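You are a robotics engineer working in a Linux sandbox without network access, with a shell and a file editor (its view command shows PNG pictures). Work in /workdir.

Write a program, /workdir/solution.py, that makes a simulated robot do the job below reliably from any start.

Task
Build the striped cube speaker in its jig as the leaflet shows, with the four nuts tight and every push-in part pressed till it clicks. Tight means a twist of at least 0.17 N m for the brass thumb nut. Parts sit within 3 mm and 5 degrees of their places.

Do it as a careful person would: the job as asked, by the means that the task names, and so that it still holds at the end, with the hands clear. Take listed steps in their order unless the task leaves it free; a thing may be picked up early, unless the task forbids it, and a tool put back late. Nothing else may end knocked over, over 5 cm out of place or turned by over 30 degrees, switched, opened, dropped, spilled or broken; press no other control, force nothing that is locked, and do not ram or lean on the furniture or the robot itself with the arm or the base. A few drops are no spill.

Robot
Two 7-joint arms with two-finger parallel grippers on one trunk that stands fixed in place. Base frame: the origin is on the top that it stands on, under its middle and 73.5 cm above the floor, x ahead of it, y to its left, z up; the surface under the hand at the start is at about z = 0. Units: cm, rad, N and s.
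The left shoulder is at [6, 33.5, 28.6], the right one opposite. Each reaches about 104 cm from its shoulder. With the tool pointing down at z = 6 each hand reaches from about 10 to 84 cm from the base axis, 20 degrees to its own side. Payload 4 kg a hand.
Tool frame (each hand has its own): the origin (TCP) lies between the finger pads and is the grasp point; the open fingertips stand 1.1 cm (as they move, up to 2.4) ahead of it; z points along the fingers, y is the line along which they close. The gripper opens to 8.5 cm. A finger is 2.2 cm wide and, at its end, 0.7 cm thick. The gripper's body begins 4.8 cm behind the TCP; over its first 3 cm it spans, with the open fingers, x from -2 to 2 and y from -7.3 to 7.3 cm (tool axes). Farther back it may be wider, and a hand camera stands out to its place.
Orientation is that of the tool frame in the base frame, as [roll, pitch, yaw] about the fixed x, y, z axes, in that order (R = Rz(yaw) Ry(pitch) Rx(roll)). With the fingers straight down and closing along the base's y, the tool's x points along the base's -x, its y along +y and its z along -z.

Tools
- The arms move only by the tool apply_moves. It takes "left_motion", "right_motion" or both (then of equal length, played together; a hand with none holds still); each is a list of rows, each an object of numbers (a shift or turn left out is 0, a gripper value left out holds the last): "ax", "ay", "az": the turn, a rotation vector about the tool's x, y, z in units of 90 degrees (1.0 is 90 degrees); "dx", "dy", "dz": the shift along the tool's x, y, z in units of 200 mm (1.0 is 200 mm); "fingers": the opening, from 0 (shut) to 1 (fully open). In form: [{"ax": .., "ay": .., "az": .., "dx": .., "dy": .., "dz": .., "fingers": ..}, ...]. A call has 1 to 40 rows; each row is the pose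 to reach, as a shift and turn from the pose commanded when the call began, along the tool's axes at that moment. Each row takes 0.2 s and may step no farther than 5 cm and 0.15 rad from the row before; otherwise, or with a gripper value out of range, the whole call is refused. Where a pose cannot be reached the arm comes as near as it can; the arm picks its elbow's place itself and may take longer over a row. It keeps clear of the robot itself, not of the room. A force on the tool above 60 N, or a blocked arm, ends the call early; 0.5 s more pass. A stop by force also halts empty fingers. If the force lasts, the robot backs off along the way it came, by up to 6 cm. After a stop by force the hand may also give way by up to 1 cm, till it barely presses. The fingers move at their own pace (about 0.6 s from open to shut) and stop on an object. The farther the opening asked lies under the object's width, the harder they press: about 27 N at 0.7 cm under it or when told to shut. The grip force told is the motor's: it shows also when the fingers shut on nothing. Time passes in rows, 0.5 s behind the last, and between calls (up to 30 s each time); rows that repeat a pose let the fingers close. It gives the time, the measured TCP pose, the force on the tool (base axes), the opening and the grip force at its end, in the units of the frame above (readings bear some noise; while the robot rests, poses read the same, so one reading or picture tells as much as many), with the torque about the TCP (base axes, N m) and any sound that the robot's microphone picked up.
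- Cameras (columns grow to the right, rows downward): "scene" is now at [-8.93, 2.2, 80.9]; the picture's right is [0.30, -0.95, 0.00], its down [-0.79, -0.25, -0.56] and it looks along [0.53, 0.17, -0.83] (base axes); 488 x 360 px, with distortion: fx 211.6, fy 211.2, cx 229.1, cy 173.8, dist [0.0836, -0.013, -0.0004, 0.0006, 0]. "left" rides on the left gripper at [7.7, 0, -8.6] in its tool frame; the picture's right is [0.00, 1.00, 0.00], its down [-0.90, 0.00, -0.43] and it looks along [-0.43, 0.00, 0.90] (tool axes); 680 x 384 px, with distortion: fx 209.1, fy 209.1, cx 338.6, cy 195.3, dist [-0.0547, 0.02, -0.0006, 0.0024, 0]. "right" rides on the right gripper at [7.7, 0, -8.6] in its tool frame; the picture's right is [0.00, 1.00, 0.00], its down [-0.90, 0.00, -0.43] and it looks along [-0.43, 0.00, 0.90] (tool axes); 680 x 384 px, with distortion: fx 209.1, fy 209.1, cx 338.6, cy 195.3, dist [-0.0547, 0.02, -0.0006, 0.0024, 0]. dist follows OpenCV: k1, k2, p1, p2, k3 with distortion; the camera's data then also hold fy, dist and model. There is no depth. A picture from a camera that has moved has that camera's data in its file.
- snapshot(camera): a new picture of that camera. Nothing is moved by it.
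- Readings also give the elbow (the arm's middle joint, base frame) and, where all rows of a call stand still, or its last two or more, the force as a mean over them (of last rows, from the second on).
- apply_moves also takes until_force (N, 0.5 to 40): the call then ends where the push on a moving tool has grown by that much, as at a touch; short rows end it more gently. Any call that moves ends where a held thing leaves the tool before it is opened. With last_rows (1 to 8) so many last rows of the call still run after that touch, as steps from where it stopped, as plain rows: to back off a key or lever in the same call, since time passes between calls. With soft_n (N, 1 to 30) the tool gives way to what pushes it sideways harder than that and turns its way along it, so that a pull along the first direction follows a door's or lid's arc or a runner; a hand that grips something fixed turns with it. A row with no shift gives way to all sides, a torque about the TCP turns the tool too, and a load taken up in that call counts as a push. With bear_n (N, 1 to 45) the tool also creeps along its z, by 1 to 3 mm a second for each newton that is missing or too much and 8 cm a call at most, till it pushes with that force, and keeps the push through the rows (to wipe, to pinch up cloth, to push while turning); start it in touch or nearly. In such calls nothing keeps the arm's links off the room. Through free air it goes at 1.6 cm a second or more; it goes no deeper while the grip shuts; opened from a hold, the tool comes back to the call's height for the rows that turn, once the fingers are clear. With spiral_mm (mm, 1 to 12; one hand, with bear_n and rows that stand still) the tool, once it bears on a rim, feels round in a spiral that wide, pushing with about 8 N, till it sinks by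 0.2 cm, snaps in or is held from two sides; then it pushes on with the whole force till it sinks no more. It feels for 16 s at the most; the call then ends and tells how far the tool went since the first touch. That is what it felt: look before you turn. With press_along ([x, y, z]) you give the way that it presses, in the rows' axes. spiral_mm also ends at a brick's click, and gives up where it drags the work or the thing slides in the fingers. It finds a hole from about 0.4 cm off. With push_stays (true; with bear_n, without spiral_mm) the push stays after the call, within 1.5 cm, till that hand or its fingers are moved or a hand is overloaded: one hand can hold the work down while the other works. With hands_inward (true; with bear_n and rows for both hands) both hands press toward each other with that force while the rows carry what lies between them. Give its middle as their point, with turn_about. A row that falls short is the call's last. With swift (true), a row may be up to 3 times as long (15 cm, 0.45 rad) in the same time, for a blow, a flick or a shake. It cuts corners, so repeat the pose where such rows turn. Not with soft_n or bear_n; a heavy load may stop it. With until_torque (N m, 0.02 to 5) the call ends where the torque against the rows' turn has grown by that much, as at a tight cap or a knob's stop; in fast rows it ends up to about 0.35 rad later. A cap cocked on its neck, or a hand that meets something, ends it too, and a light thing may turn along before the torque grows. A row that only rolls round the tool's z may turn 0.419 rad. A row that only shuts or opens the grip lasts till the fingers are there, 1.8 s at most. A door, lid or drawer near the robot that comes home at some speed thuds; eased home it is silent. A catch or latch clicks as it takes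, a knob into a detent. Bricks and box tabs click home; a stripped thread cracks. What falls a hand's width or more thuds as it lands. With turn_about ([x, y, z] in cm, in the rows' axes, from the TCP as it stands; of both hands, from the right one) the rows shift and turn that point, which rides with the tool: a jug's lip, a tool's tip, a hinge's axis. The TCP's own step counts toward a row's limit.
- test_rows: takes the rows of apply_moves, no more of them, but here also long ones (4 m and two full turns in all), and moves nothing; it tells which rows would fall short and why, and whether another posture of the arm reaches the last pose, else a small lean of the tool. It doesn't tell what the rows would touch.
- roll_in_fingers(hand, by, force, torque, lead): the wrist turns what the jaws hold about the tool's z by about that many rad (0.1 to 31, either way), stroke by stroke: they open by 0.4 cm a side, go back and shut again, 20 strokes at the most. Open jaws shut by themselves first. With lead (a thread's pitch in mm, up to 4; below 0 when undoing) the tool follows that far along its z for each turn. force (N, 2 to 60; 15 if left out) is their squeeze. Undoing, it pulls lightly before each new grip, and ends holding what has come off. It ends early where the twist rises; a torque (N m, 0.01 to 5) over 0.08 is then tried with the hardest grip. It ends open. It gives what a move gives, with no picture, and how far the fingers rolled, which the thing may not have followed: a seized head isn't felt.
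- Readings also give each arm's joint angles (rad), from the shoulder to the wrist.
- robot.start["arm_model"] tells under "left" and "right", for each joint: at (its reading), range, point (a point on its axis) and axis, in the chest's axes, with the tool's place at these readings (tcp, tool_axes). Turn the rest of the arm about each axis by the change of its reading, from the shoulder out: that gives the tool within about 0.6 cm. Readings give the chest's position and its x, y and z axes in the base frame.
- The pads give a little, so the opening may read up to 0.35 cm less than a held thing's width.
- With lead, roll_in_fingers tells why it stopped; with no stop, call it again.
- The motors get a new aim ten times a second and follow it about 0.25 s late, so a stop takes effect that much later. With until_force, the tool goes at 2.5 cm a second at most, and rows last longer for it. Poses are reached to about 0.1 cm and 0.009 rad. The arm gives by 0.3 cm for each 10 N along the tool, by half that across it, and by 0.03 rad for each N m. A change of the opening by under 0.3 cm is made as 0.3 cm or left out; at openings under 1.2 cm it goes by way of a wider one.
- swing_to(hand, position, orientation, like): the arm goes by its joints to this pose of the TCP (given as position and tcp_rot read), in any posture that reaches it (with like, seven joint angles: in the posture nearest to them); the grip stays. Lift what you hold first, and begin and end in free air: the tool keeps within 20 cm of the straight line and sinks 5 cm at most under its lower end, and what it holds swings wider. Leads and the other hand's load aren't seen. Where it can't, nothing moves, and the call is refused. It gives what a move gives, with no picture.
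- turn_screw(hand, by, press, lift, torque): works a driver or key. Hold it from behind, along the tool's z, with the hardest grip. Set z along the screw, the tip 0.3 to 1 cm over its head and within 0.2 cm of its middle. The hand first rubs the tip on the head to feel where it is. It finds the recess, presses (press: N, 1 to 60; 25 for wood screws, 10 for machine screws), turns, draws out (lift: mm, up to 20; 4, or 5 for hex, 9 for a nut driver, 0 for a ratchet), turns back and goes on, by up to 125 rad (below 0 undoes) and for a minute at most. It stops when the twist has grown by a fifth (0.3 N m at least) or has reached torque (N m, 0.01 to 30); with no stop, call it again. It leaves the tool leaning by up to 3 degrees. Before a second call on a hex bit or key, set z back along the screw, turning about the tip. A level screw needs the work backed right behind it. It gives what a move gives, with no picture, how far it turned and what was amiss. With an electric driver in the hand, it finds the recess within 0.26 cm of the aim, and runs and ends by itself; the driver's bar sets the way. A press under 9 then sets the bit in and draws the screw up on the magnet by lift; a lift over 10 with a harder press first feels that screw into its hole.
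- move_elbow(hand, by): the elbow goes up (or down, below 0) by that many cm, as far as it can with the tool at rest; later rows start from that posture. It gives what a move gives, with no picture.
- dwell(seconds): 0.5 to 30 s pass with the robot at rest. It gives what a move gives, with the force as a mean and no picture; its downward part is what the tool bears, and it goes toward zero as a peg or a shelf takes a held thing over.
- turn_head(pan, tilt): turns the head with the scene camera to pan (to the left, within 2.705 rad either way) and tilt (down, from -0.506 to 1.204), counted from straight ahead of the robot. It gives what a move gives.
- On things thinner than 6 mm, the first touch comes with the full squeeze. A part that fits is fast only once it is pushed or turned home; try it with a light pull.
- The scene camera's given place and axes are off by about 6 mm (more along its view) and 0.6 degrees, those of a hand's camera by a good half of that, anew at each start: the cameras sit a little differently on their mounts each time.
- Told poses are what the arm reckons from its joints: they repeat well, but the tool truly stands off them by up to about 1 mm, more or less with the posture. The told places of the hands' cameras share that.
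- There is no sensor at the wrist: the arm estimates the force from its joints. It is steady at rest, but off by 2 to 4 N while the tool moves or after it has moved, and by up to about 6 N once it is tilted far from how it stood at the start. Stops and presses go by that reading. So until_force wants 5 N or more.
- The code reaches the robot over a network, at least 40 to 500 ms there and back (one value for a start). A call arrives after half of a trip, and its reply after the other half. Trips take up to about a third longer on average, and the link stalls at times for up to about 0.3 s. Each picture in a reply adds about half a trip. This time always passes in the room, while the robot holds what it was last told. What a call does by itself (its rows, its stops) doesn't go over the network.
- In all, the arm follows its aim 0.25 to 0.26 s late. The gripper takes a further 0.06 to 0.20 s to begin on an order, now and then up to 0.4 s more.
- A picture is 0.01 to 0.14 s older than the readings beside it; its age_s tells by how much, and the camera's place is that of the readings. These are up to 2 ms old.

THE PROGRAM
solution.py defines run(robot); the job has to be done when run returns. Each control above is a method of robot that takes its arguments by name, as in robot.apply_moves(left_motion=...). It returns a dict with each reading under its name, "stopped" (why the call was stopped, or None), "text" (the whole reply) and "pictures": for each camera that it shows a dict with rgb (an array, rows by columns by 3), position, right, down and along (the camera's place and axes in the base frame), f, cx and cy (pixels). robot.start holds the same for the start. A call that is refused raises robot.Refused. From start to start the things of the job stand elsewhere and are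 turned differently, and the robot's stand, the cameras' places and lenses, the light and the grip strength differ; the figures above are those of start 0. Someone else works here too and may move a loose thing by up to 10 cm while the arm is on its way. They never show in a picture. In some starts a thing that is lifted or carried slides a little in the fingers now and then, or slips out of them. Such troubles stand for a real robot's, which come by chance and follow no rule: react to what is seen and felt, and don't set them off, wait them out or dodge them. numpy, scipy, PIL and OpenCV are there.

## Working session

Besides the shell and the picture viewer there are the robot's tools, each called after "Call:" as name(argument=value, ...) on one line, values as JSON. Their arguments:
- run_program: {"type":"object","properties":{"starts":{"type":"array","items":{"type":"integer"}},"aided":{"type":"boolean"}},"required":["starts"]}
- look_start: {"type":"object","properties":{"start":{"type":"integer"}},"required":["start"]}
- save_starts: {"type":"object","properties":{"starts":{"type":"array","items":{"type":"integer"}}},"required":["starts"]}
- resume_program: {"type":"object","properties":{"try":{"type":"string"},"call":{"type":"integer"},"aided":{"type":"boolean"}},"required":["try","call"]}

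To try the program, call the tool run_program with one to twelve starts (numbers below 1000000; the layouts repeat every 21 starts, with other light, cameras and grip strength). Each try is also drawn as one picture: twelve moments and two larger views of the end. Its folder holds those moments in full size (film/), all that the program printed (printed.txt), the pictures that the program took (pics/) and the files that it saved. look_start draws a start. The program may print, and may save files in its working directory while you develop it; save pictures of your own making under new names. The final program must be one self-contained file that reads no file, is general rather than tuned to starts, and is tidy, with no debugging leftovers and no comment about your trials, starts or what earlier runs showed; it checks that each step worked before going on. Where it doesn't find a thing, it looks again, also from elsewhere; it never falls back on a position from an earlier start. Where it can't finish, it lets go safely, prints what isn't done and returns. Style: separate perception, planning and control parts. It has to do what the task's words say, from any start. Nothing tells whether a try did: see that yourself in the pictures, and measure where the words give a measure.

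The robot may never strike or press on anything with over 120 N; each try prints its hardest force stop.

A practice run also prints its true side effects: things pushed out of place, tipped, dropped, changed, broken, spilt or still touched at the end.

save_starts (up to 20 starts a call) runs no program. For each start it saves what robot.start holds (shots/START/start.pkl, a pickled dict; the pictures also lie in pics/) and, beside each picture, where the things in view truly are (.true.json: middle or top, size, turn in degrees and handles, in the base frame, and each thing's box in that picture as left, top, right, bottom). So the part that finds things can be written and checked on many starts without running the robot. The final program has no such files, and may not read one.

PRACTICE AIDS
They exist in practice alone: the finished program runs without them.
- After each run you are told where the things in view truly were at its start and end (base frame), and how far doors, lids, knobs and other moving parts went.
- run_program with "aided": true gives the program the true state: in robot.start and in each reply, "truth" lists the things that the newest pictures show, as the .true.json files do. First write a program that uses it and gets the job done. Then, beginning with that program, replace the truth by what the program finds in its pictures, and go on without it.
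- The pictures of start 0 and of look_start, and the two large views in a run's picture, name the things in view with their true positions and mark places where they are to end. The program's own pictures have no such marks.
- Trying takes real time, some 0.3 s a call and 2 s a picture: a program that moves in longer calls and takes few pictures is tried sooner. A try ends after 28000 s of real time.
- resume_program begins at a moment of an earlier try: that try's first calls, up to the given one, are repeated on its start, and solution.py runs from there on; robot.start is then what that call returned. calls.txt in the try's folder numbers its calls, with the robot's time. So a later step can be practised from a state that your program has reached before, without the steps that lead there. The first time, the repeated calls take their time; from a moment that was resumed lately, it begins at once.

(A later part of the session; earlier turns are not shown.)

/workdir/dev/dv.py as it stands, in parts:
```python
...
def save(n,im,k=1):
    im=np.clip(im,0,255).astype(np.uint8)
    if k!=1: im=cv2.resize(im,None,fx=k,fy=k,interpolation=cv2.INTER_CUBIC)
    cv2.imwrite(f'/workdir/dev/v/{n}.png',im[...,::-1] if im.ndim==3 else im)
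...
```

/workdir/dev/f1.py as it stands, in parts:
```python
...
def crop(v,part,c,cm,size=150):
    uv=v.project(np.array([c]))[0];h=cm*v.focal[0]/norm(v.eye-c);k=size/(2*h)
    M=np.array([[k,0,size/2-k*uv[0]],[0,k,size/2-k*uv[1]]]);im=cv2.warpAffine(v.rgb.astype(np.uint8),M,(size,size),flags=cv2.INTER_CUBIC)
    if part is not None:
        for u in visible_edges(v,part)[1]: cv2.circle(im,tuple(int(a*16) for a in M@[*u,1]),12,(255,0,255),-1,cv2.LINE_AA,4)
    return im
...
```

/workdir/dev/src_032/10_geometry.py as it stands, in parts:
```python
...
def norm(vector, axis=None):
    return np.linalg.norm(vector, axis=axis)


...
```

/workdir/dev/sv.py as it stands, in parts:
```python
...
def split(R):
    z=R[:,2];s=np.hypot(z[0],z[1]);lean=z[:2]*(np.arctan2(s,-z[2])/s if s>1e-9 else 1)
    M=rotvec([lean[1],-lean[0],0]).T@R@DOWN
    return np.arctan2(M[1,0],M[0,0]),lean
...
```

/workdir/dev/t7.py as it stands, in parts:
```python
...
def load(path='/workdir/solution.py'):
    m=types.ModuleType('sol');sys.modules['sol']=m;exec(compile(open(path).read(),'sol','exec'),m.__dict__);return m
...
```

Call:
run_program(starts=[112,113,114,115,116])

```text
start 112: the program ran to its end; ended at 1730 s after 728 calls; force stops 0; side effects: none; picture: runs/033_start112/film.png
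truly, at the start (base frame, cm): felt damper middle [29.9, 26.9, 2.0], turned 172.0 degrees; birch ring middle [91.9, 27.7, 1.0], turned -166.0 degrees; walnut ring middle [74.2, 26.5, 1.0], turned 178.0 degrees; birch ring middle [73.8, 10.8, 1.0], turned -175.0 degrees; walnut ring middle [93.5, 10.9, 1.0], turned 180.0 degrees; birch driver board middle [40.1, 10.9, 0.8], turned -177.0 degrees; white cone driver middle [63.4, 24.1, 1.8], turned 174.0 degrees; walnut front plate middle [20.8, 10.7, 1.0], turned -171.0 degrees; battery pack middle [42.6, 21.2, 1.1], turned -177.0 degrees; amplifier module middle [38.6, 22.5, 1.1], turned -174.0 degrees; port tube middle [34.1, 28.1, 2.4], turned 176.0 degrees; brass thumb nut middle [45.0, 30.2, 0.7], turned -179.0 degrees; brass thumb nut middle [48.4, 36.3, 0.7], turned 174.0 degrees; brass thumb nut middle [32.9, 32.3, 0.7], turned 158.0 degrees; brass thumb nut middle [26.8, 34.9, 0.7], turned -167.0 degrees; copper dome tweeter middle [18.9, 26.3, 0.9], turned 164.0 degrees
truly, at the end (base frame, cm): birch ring middle [56.9, 11.9, 6.3], turned 180.0 degrees; walnut ring middle [56.9, 11.9, 4.4], turned 180.0 degrees; birch ring middle [56.9, 12.0, 2.5], turned 179.0 degrees; walnut ring middle [56.9, 12.0, 8.2], turned 180.0 degrees; birch driver board middle [56.9, 12.0, 10.0], turned 180.0 degrees; walnut front plate middle [56.9, 12.0, 11.8], turned 179.0 degrees; brass thumb nut middle [52.4, 16.6, 12.7], turned -100.0 degrees; brass thumb nut middle [61.6, 16.6, 12.7], turned 46.0 degrees; brass thumb nut middle [52.4, 7.4, 12.7], turned -105.0 degrees; brass thumb nut middle [61.6, 7.4, 12.7], turned 167.0 degrees; copper dome tweeter middle [56.9, 7.5, 12.5], turned 148.0 degrees; aluminium knob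 middle [52.3, 12.1, 12.8], turned -144.0 degrees; aluminium knob middle [61.5, 12.0, 12.8], turned -140.0 degrees; power button middle [57.0, 16.6, 12.6], turned 171.0 degrees; round grille middle [56.9, 12.0, 12.3], turned 161.0 degrees; walnut speaker back middle [57.0, 12.0, 6.4], turned 180.0 degrees

start 113: the program ran to its end; ended at 2105 s after 841 calls; force stops 0; side effects: none; picture: runs/033_start113/film.png
truly, at the start (base frame, cm): felt damper middle [26.4, 28.1, 2.0], turned 168.0 degrees; birch ring middle [92.7, 25.3, 1.0], turned -172.0 degrees; walnut ring middle [73.0, 26.5, 1.0], turned 159.0 degrees; birch ring middle [74.8, 9.3, 1.0], turned 179.0 degrees; walnut ring middle [95.8, 9.7, 1.0], turned 168.0 degrees; birch driver board middle [40.0, 12.0, 0.8], turned 173.0 degrees; white cone driver middle [60.8, 30.2, 1.8], turned -180.0 degrees; walnut front plate middle [19.1, 12.6, 1.0], turned -160.0 degrees; battery pack middle [43.7, 22.9, 1.1], turned -174.0 degrees; amplifier module middle [38.0, 26.5, 1.1], turned 179.0 degrees; port tube middle [31.0, 24.2, 2.4], turned 167.0 degrees; brass thumb nut middle [45.2, 29.3, 0.7], turned 149.0 degrees; brass thumb nut middle [46.4, 34.1, 0.7], turned -180.0 degrees; brass thumb nut middle [39.9, 32.7, 0.7], turned 172.0 degrees; brass thumb nut middle [33.3, 32.1, 0.7], turned -157.0 degrees; copper dome tweeter middle [20.8, 26.7, 0.9], turned 141.0 degrees
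truly, at the end (base frame, cm): birch ring middle [57.0, 11.9, 6.3], turned 180.0 degrees; walnut ring middle [57.0, 11.9, 4.4], turned 180.0 degrees; birch ring middle [57.0, 12.0, 2.5], turned 180.0 degrees; walnut ring middle [57.0, 11.9, 8.2], turned 180.0 degrees; birch driver board middle [57.0, 12.0, 10.0], turned 180.0 degrees; walnut front plate middle [57.1, 12.0, 11.8], turned 180.0 degrees; brass thumb nut middle [52.4, 16.6, 12.7], turned -78.0 degrees; brass thumb nut middle [61.6, 16.6, 12.7], turned 102.0 degrees; brass thumb nut middle [52.4, 7.4, 12.7], turned -104.0 degrees; brass thumb nut middle [61.6, 7.4, 12.7], turned 97.0 degrees; copper dome tweeter middle [57.1, 7.5, 12.5], turned 125.0 degrees; aluminium knob middle [52.5, 12.0, 12.8], turned -148.0 degrees; aluminium knob middle [61.7, 12.0, 12.8], turned 164.0 degrees; power button middle [57.1, 16.6, 12.6], turned 121.0 degrees; round grille middle [57.1, 12.0, 12.3], turned 174.0 degrees; walnut speaker back middle [57.0, 12.0, 6.4], turned 180.0 degrees

start 114: the program ran to its end; ended at 1731 s after 708 calls; force stops 0; side effects: none; picture: runs/033_start114/film.png
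truly, at the start (base frame, cm): felt damper middle [27.4, 23.6, 2.0], turned -179.0 degrees; birch ring middle [94.6, 26.7, 1.0], turned -178.0 degrees; walnut ring middle [79.4, 26.1, 1.0], turned 173.0 degrees; birch ring middle [76.3, 9.2, 1.0], turned 177.0 degrees; walnut ring middle [96.0, 10.5, 1.0], turned 177.0 degrees; birch driver board middle [41.7, 11.2, 0.8], turned 171.0 degrees; white cone driver middle [60.8, 31.9, 1.8], turned 163.0 degrees; walnut front plate middle [26.8, 13.8, 1.0], turned 178.0 degrees; battery pack middle [43.2, 22.9, 1.1], turned 162.0 degrees; amplifier module middle [38.0, 28.3, 1.1], turned -168.0 degrees; port tube middle [34.7, 23.0, 2.4], turned 161.0 degrees; brass thumb nut middle [45.1, 35.6, 0.7], turned 153.0 degrees; brass thumb nut middle [44.8, 29.9, 0.7], turned 161.0 degrees; brass thumb nut middle [33.4, 27.5, 0.7], turned 174.0 degrees; brass thumb nut middle [28.7, 28.8, 0.7], turned -180.0 degrees; copper dome tweeter middle [21.0, 27.0, 0.9], turned 149.0 degrees
truly, at the end (base frame, cm): birch ring middle [56.9, 11.9, 6.3], turned 180.0 degrees; walnut ring middle [56.9, 11.9, 4.4], turned 180.0 degrees; birch ring middle [56.9, 11.9, 2.5], turned 180.0 degrees; walnut ring middle [56.9, 11.9, 8.2], turned 180.0 degrees; birch driver board middle [57.0, 11.9, 10.0], turned 180.0 degrees; walnut front plate middle [57.0, 12.0, 11.8], turned 180.0 degrees; brass thumb nut middle [61.6, 16.5, 12.7], turned 71.0 degrees; brass thumb nut middle [52.4, 16.6, 12.7], turned -151.0 degrees; brass thumb nut middle [52.4, 7.4, 12.7], turned -68.0 degrees; brass thumb nut middle [61.6, 7.3, 12.7], turned 103.0 degrees; copper dome tweeter middle [57.0, 7.5, 12.5], turned 136.0 degrees; aluminium knob middle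 [52.4, 12.0, 12.8], turned -171.0 degrees; aluminium knob middle [61.6, 12.0, 12.8], turned -135.0 degrees; power button middle [57.0, 16.6, 12.6], turned 145.0 degrees; round grille middle [57.0, 12.0, 12.3], turned 162.0 degrees; walnut speaker back middle [57.0, 11.9, 6.4], turned 180.0 degrees

start 115: the program ran to its end; ended at 1637 s after 681 calls; force stops 0; side effects: none; picture: runs/033_start115/film.png
truly, at the start (base frame, cm): felt damper middle [22.8, 26.8, 2.0], turned -162.0 degrees; birch ring middle [94.6, 27.5, 1.0], turned 175.0 degrees; walnut ring middle [76.4, 28.0, 1.0], turned 164.0 degrees; birch ring middle [75.1, 10.4, 1.0], turned 171.0 degrees; walnut ring middle [91.8, 12.0, 1.0], turned 178.0 degrees; birch driver board middle [39.2, 9.7, 0.8], turned 177.0 degrees; white cone driver middle [61.3, 26.6, 1.8], turned 165.0 degrees; walnut front plate middle [22.8, 8.5, 1.0], turned -174.0 degrees; battery pack middle [42.7, 22.8, 1.1], turned 148.0 degrees; amplifier module middle [36.8, 23.7, 1.1], turned -176.0 degrees; port tube middle [29.5, 27.9, 2.4], turned -168.0 degrees; brass thumb nut middle [56.4, 34.3, 0.7], turned -168.0 degrees; brass thumb nut middle [43.1, 32.6, 0.7], turned 158.0 degrees; brass thumb nut middle [32.5, 19.3, 0.7], turned 177.0 degrees; brass thumb nut middle [34.6, 30.5, 0.7], turned -151.0 degrees; copper dome tweeter middle [29.6, 33.7, 0.9], turned 167.0 degrees
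truly, at the end (base frame, cm): birch ring middle [57.0, 11.9, 6.3], turned 180.0 degrees; walnut ring middle [57.0, 11.9, 4.4], turned 180.0 degrees; birch ring middle [57.0, 11.9, 2.5], turned 180.0 degrees; walnut ring middle [57.0, 11.9, 8.2], turned 180.0 degrees; birch driver board middle [57.0, 12.0, 10.0], turned 180.0 degrees; walnut front plate middle [57.0, 12.0, 11.8], turned 180.0 degrees; brass thumb nut middle [61.6, 16.5, 12.7], turned -29.0 degrees; brass thumb nut middle [52.4, 7.4, 12.7], turned -104.0 degrees; brass thumb nut middle [52.4, 16.6, 12.7], turned -155.0 degrees; brass thumb nut middle [61.6, 7.3, 12.7], turned -166.0 degrees; copper dome tweeter middle [57.0, 7.5, 12.5], turned 151.0 degrees; aluminium knob middle [61.6, 11.9, 12.8], turned -139.0 degrees; aluminium knob middle [52.4, 12.0, 12.8], turned 179.0 degrees; power button middle [57.0, 16.6, 12.6], turned -173.0 degrees; round grille middle [57.0, 12.0, 12.3], turned 144.0 degrees; walnut speaker back middle [57.0, 11.9, 6.4], turned 180.0 degrees

start 116: the program ran to its end; ended at 1680 s after 719 calls; force stops 0; side effects: none; picture: runs/033_start116/film.png
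truly, at the start (base frame, cm): felt damper middle [23.5, 23.8, 2.0], turned 154.0 degrees; birch ring middle [92.4, 26.8, 1.0], turned -163.0 degrees; walnut ring middle [76.7, 31.0, 1.0], turned 177.0 degrees; birch ring middle [73.7, 15.6, 1.0], turned -171.0 degrees; walnut ring middle [93.0, 10.7, 1.0], turned 172.0 degrees; birch driver board middle [42.3, 12.6, 0.8], turned 175.0 degrees; white cone driver middle [61.1, 30.9, 1.8], turned 165.0 degrees; walnut front plate middle [22.1, 12.8, 1.0], turned -169.0 degrees; battery pack middle [44.7, 25.2, 1.1], turned -154.0 degrees; amplifier module middle [32.7, 18.3, 1.1], turned 166.0 degrees; port tube middle [35.4, 25.6, 2.4], turned 164.0 degrees; brass thumb nut middle [42.9, 35.1, 0.7], turned 178.0 degrees; brass thumb nut middle [39.7, 30.0, 0.7], turned -172.0 degrees; brass thumb nut middle [33.7, 33.7, 0.7], turned -172.0 degrees; brass thumb nut middle [28.3, 27.9, 0.7], turned 176.0 degrees; copper dome tweeter middle [16.6, 22.5, 0.9], turned 164.0 degrees
truly, at the end (base frame, cm): birch ring middle [57.0, 12.0, 6.3], turned -180.0 degrees; walnut ring middle [57.0, 12.0, 4.4], turned -179.0 degrees; birch ring middle [57.0, 12.0, 2.5], turned -180.0 degrees; walnut ring middle [57.0, 12.0, 8.2], turned -180.0 degrees; birch driver board middle [57.0, 11.9, 10.0], turned -180.0 degrees; walnut front plate middle [57.1, 12.0, 11.8], turned -180.0 degrees; brass thumb nut middle [52.4, 16.6, 12.7], turned 133.0 degrees; brass thumb nut middle [61.6, 16.6, 12.7], turned 116.0 degrees; brass thumb nut middle [52.5, 7.4, 12.7], turned -96.0 degrees; brass thumb nut middle [61.7, 7.4, 12.7], turned 147.0 degrees; copper dome tweeter middle [57.1, 7.5, 12.5], turned 149.0 degrees; aluminium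 knob middle [52.5, 12.0, 12.8], turned -175.0 degrees; aluminium knob middle [61.7, 12.0, 12.8], turned 173.0 degrees; power button middle [57.0, 16.6, 12.6], turned -159.0 degrees; round grille middle [57.1, 12.0, 12.3], turned 163.0 degrees; walnut speaker back middle [57.0, 12.0, 6.4], turned -180.0 degrees
```

```bash
cd /workdir; wc -c runs/033_start*/printed.txt | tail -1; cat > dev/v10.py <<'E'
import sys,glob,json,os,numpy as np
from PIL import Image,ImageDraw
runs=sorted(glob.glob('/workdir/runs/03[23]_start*'))
W=Image.new('RGB',(5*360,4*300))
for n,r in enumerate(runs):
    C=[l.split() for l in open(r+'/calls.txt')];S=[c for c in C if c[3]=='snapshot']
    F=sorted(glob.glob(r+'/pics/*_left.json'),key=lambda a:int(os.path.basename(a).split('_')[0]))[1:]
    P=[]
    for c,f in zip(S,F):
        j=json.load(open(f));R=np.array([j['right'],j['down'],j['along']]).T
        z=R@np.array([0,-.43,.9]);x=R@np.array([0,-.9,-.43]);p=np.array(j['position'])-7.69*x+8.69*z
        P.append((int(c[0]),float(c[1]),p,f,z))
    # inspections: second view of a pair at (jig x, 13)
    jx=round(P[-1][2][0])
    I=[k for k in range(1,len(P)) if abs(P[k][2][0]-jx)<.6 and abs(P[k][2][1]-13)<.5 and abs(P[k-1][2][0]-jx+3)<.6]
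    # searches: runs of >=5 snapshots with no low pose between, after the survey
    runs_=[];cur=[]
    for k in range(10,len(P)):
        if cur and P[k][0]-P[cur[-1]][0]<=4 and np.linalg.norm(P[k][2]-P[cur[-1]][2])>0.9 and P[k][2][2]>7.5: cur.append(k)
        else:
            if len(cur)>=6: runs_.append(cur)
            cur=[k]
    print(os.path.basename(r),'inspections',len(I),'searches',[(P[c[0]][0],int(P[c[0]][1]),len(c),P[c[0]][2].round().tolist()) for c in runs_])
    for row,k in enumerate((I[3],I[9])):
        im=Image.open(P[k][3][:-5]+'.png').convert('RGB').crop((250,110,430,260)).resize((360,300),Image.LANCZOS)
        ImageDraw.Draw(im).text((4,4),os.path.basename(r)[4:],fill=(255,255,0));W.paste(im,((n%5)*360,(n//5*2+row)*300))
W.save('/workdir/dev/v/a.png')
E
python dev/v10.py
```

```text
0 total
032_start107 inspections 20 searches [(29, 68, 13, [24.0, 33.0, 18.0]), (651, 1529, 7, [31.0, 27.0, 19.0])]
032_start108 inspections 20 searches []
032_start109 inspections 20 searches []
032_start110 inspections 20 searches []
032_start111 inspections 20 searches [(79, 167, 7, [24.0, 25.0, 19.0]), (306, 532, 6, [46.0, 23.0, 19.0]), (332, 583, 7, [63.0, 33.0, 19.0])]
033_start112 inspections 20 searches [(42, 108, 7, [36.0, 23.0, 19.0]), (216, 414, 7, [77.0, 14.0, 19.0]), (284, 537, 7, [60.0, 24.0, 19.0])]
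033_start113 inspections 20 searches [(183, 384, 7, [79.0, 25.0, 19.0]), (252, 528, 7, [75.0, 19.0, 23.0]), (346, 722, 7, [42.0, 29.0, 19.0]), (371, 779, 7, [42.0, 23.0, 19.0]), (394, 830, 7, [42.0, 23.0, 19.0])]
033_start114 inspections 20 searches []
033_start115 inspections 20 searches []
033_start116 inspections 20 searches [(233, 427, 7, [39.0, 13.0, 19.0])]
```

View /workdir/dev/v/a.png

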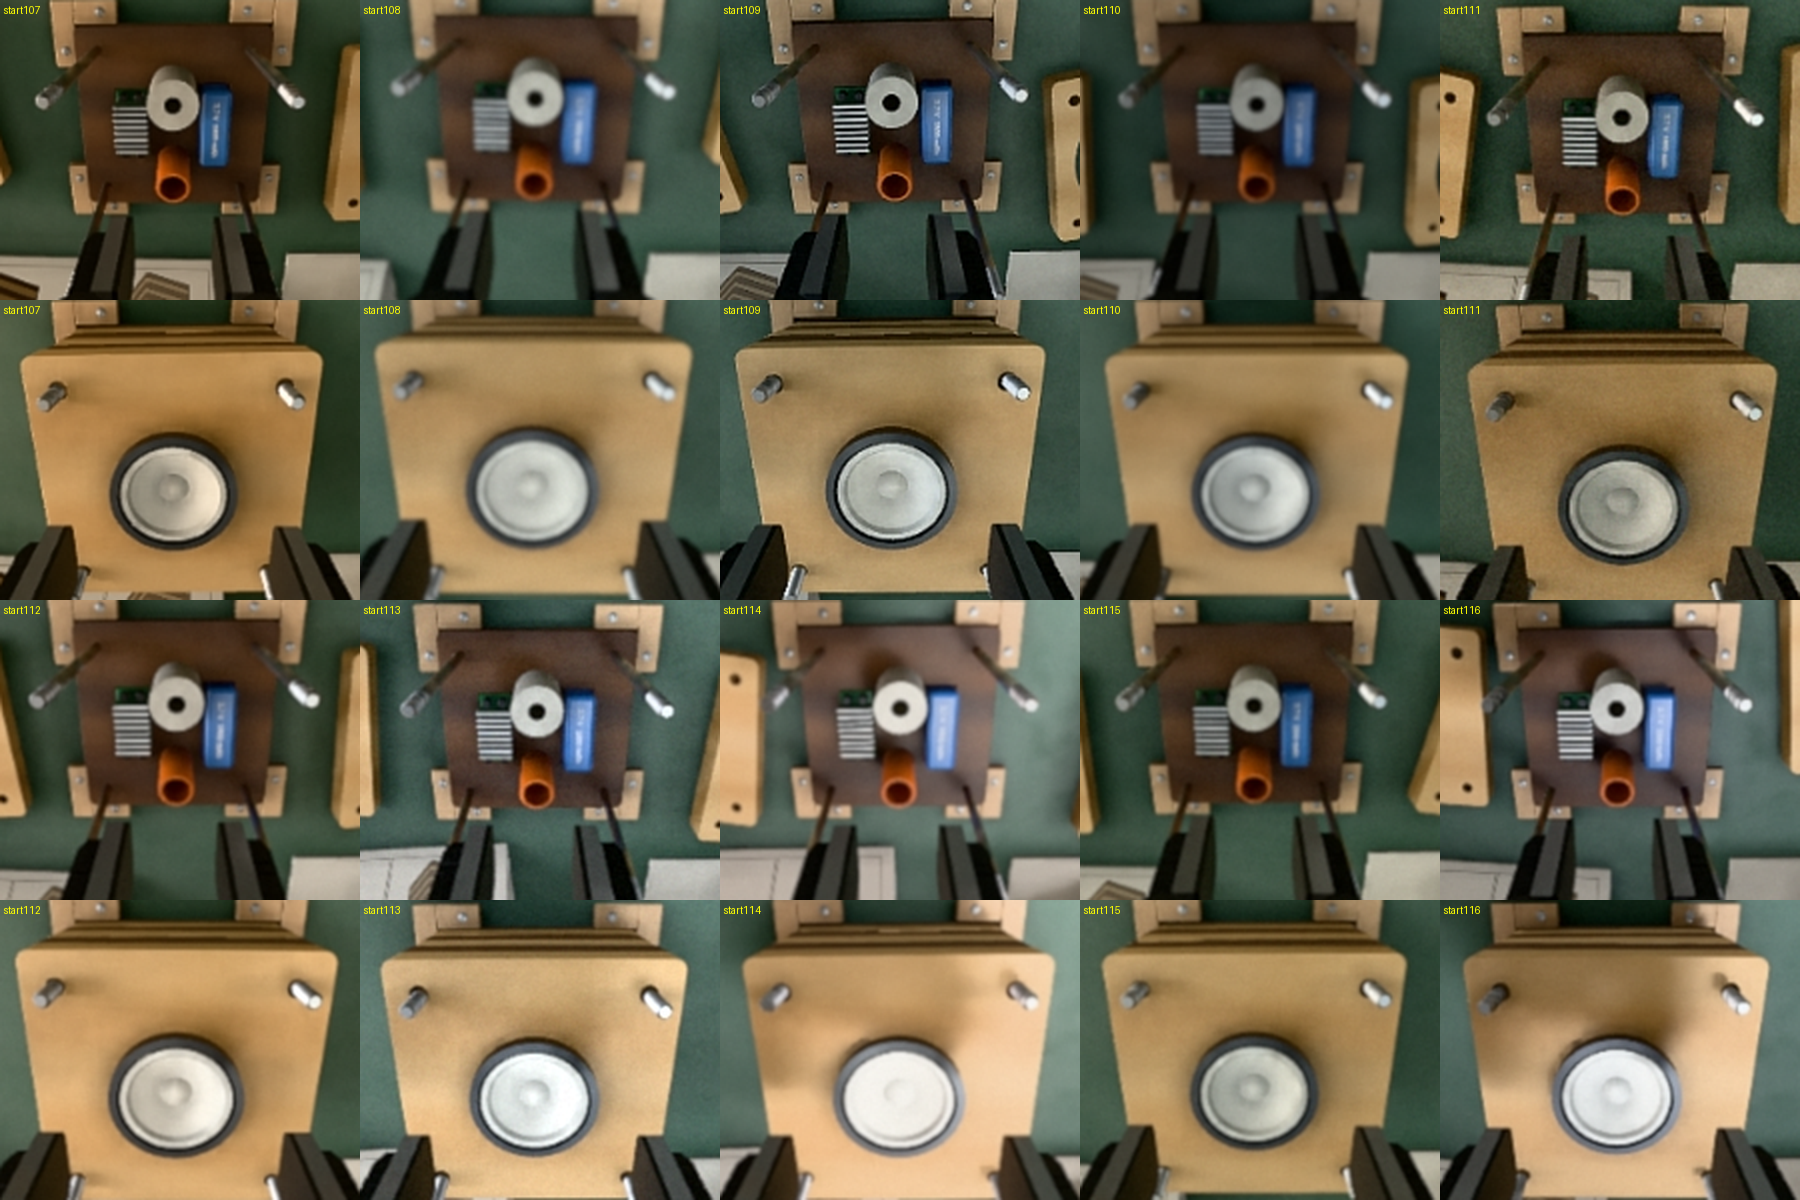

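```bash
cd /workdir && cat > dev/v11.py <<'E'
import sys,glob,json,os,numpy as np
from PIL import Image,ImageDraw
EP={'032_start107':[29,651],'032_start111':[79,306,332],'033_start112':[42,216,284],'033_start113':[183,252,346,371,394],'033_start116':[233]}
W=Image.new('RGB',(6*300,5*226));n=0
for r,calls in EP.items():
    r_='/workdir/runs/'+r
    C=[l.split() for l in open(r_+'/calls.txt')];S=[c for c in C if c[3]=='snapshot']
    F=sorted(glob.glob(r_+'/pics/*_left.json'),key=lambda a:int(os.path.basename(a).split('_')[0]))[1:]
    ids=[int(c[0]) for c in S]
    for c in calls:
        k=ids.index(c);print(r,c,'calls between',c-ids[k-1]-1,[round(float(C[i][1])-float(C[i-1][1]),1) for i in range(ids[k-1],c-1)])
        for q in (k-1,k+1):
            im=Image.open(F[q][:-5]+'.png').convert('RGB').crop((140,30,540,331)).resize((300,226),Image.LANCZOS)
            ImageDraw.Draw(im).text((4,4),f'{r[9:]} call {ids[q]}',fill=(255,255,0));W.paste(im,((n%6)*300,(n//6)*226));n+=1
W.save('/workdir/dev/v/a.png')
E
python dev/v11.py
```

```text
032_start107 29 calls between 1 [4.5]
032_start107 651 calls between 7 [1.3, 1.8, 1.5, 1.0, 1.4, 3.2, 1.2]
032_start111 79 calls between 4 [1.3, 1.4, 2.8, 1.2]
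032_start111 306 calls between 6 [1.2, 3.5, 1.1, 1.4, 4.8, 1.2]
032_start111 332 calls between 7 [1.3, 3.3, 1.2, 1.0, 1.4, 3.2, 1.4]
033_start112 42 calls between 5 [1.3, 1.5, 4.8, 1.3, 1.4]
033_start112 216 calls between 6 [1.3, 1.7, 1.3, 1.4, 3.0, 1.5]
033_start112 284 calls between 5 [1.4, 1.5, 1.4, 3.5, 1.1]
033_start113 183 calls between 6 [1.6, 1.8, 1.5, 1.6, 3.4, 1.6]
033_start113 252 calls between 6 [1.6, 2.5, 1.3, 1.6, 5.1, 1.8]
033_start113 346 calls between 4 [1.6, 1.7, 3.9, 1.4]
033_start113 371 calls between 6 [1.6, 2.4, 1.5, 1.6, 5.2, 1.5]
033_start113 394 calls between 6 [1.7, 2.2, 1.5, 1.7, 2.5, 1.7]
033_start116 233 calls between 6 [1.4, 1.8, 1.5, 4.9, 1.0, 1.3]
```

View /workdir/dev/v/a.png

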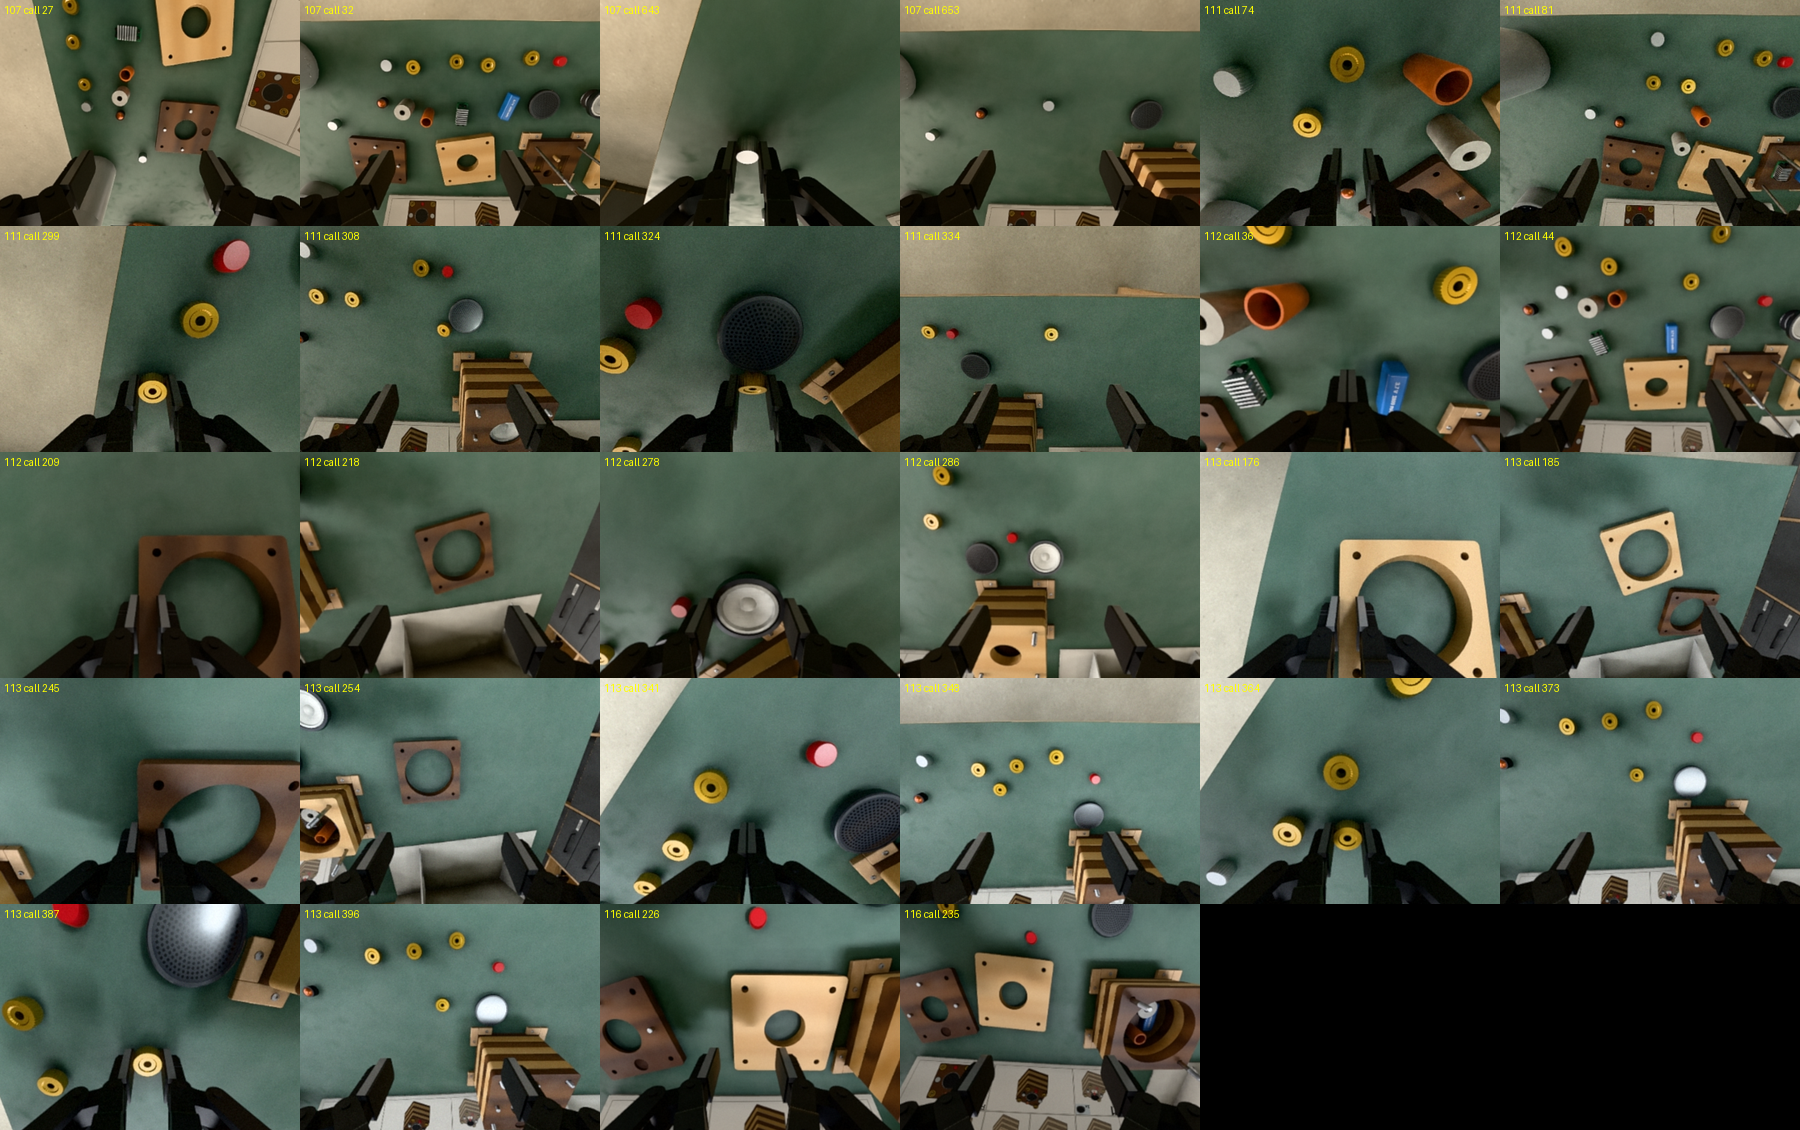

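```bash
cd /workdir && cmp solution.py dev/final_032.py && cmp solution.py runs/033_start116/solution.py && echo same
```

```text
same
```

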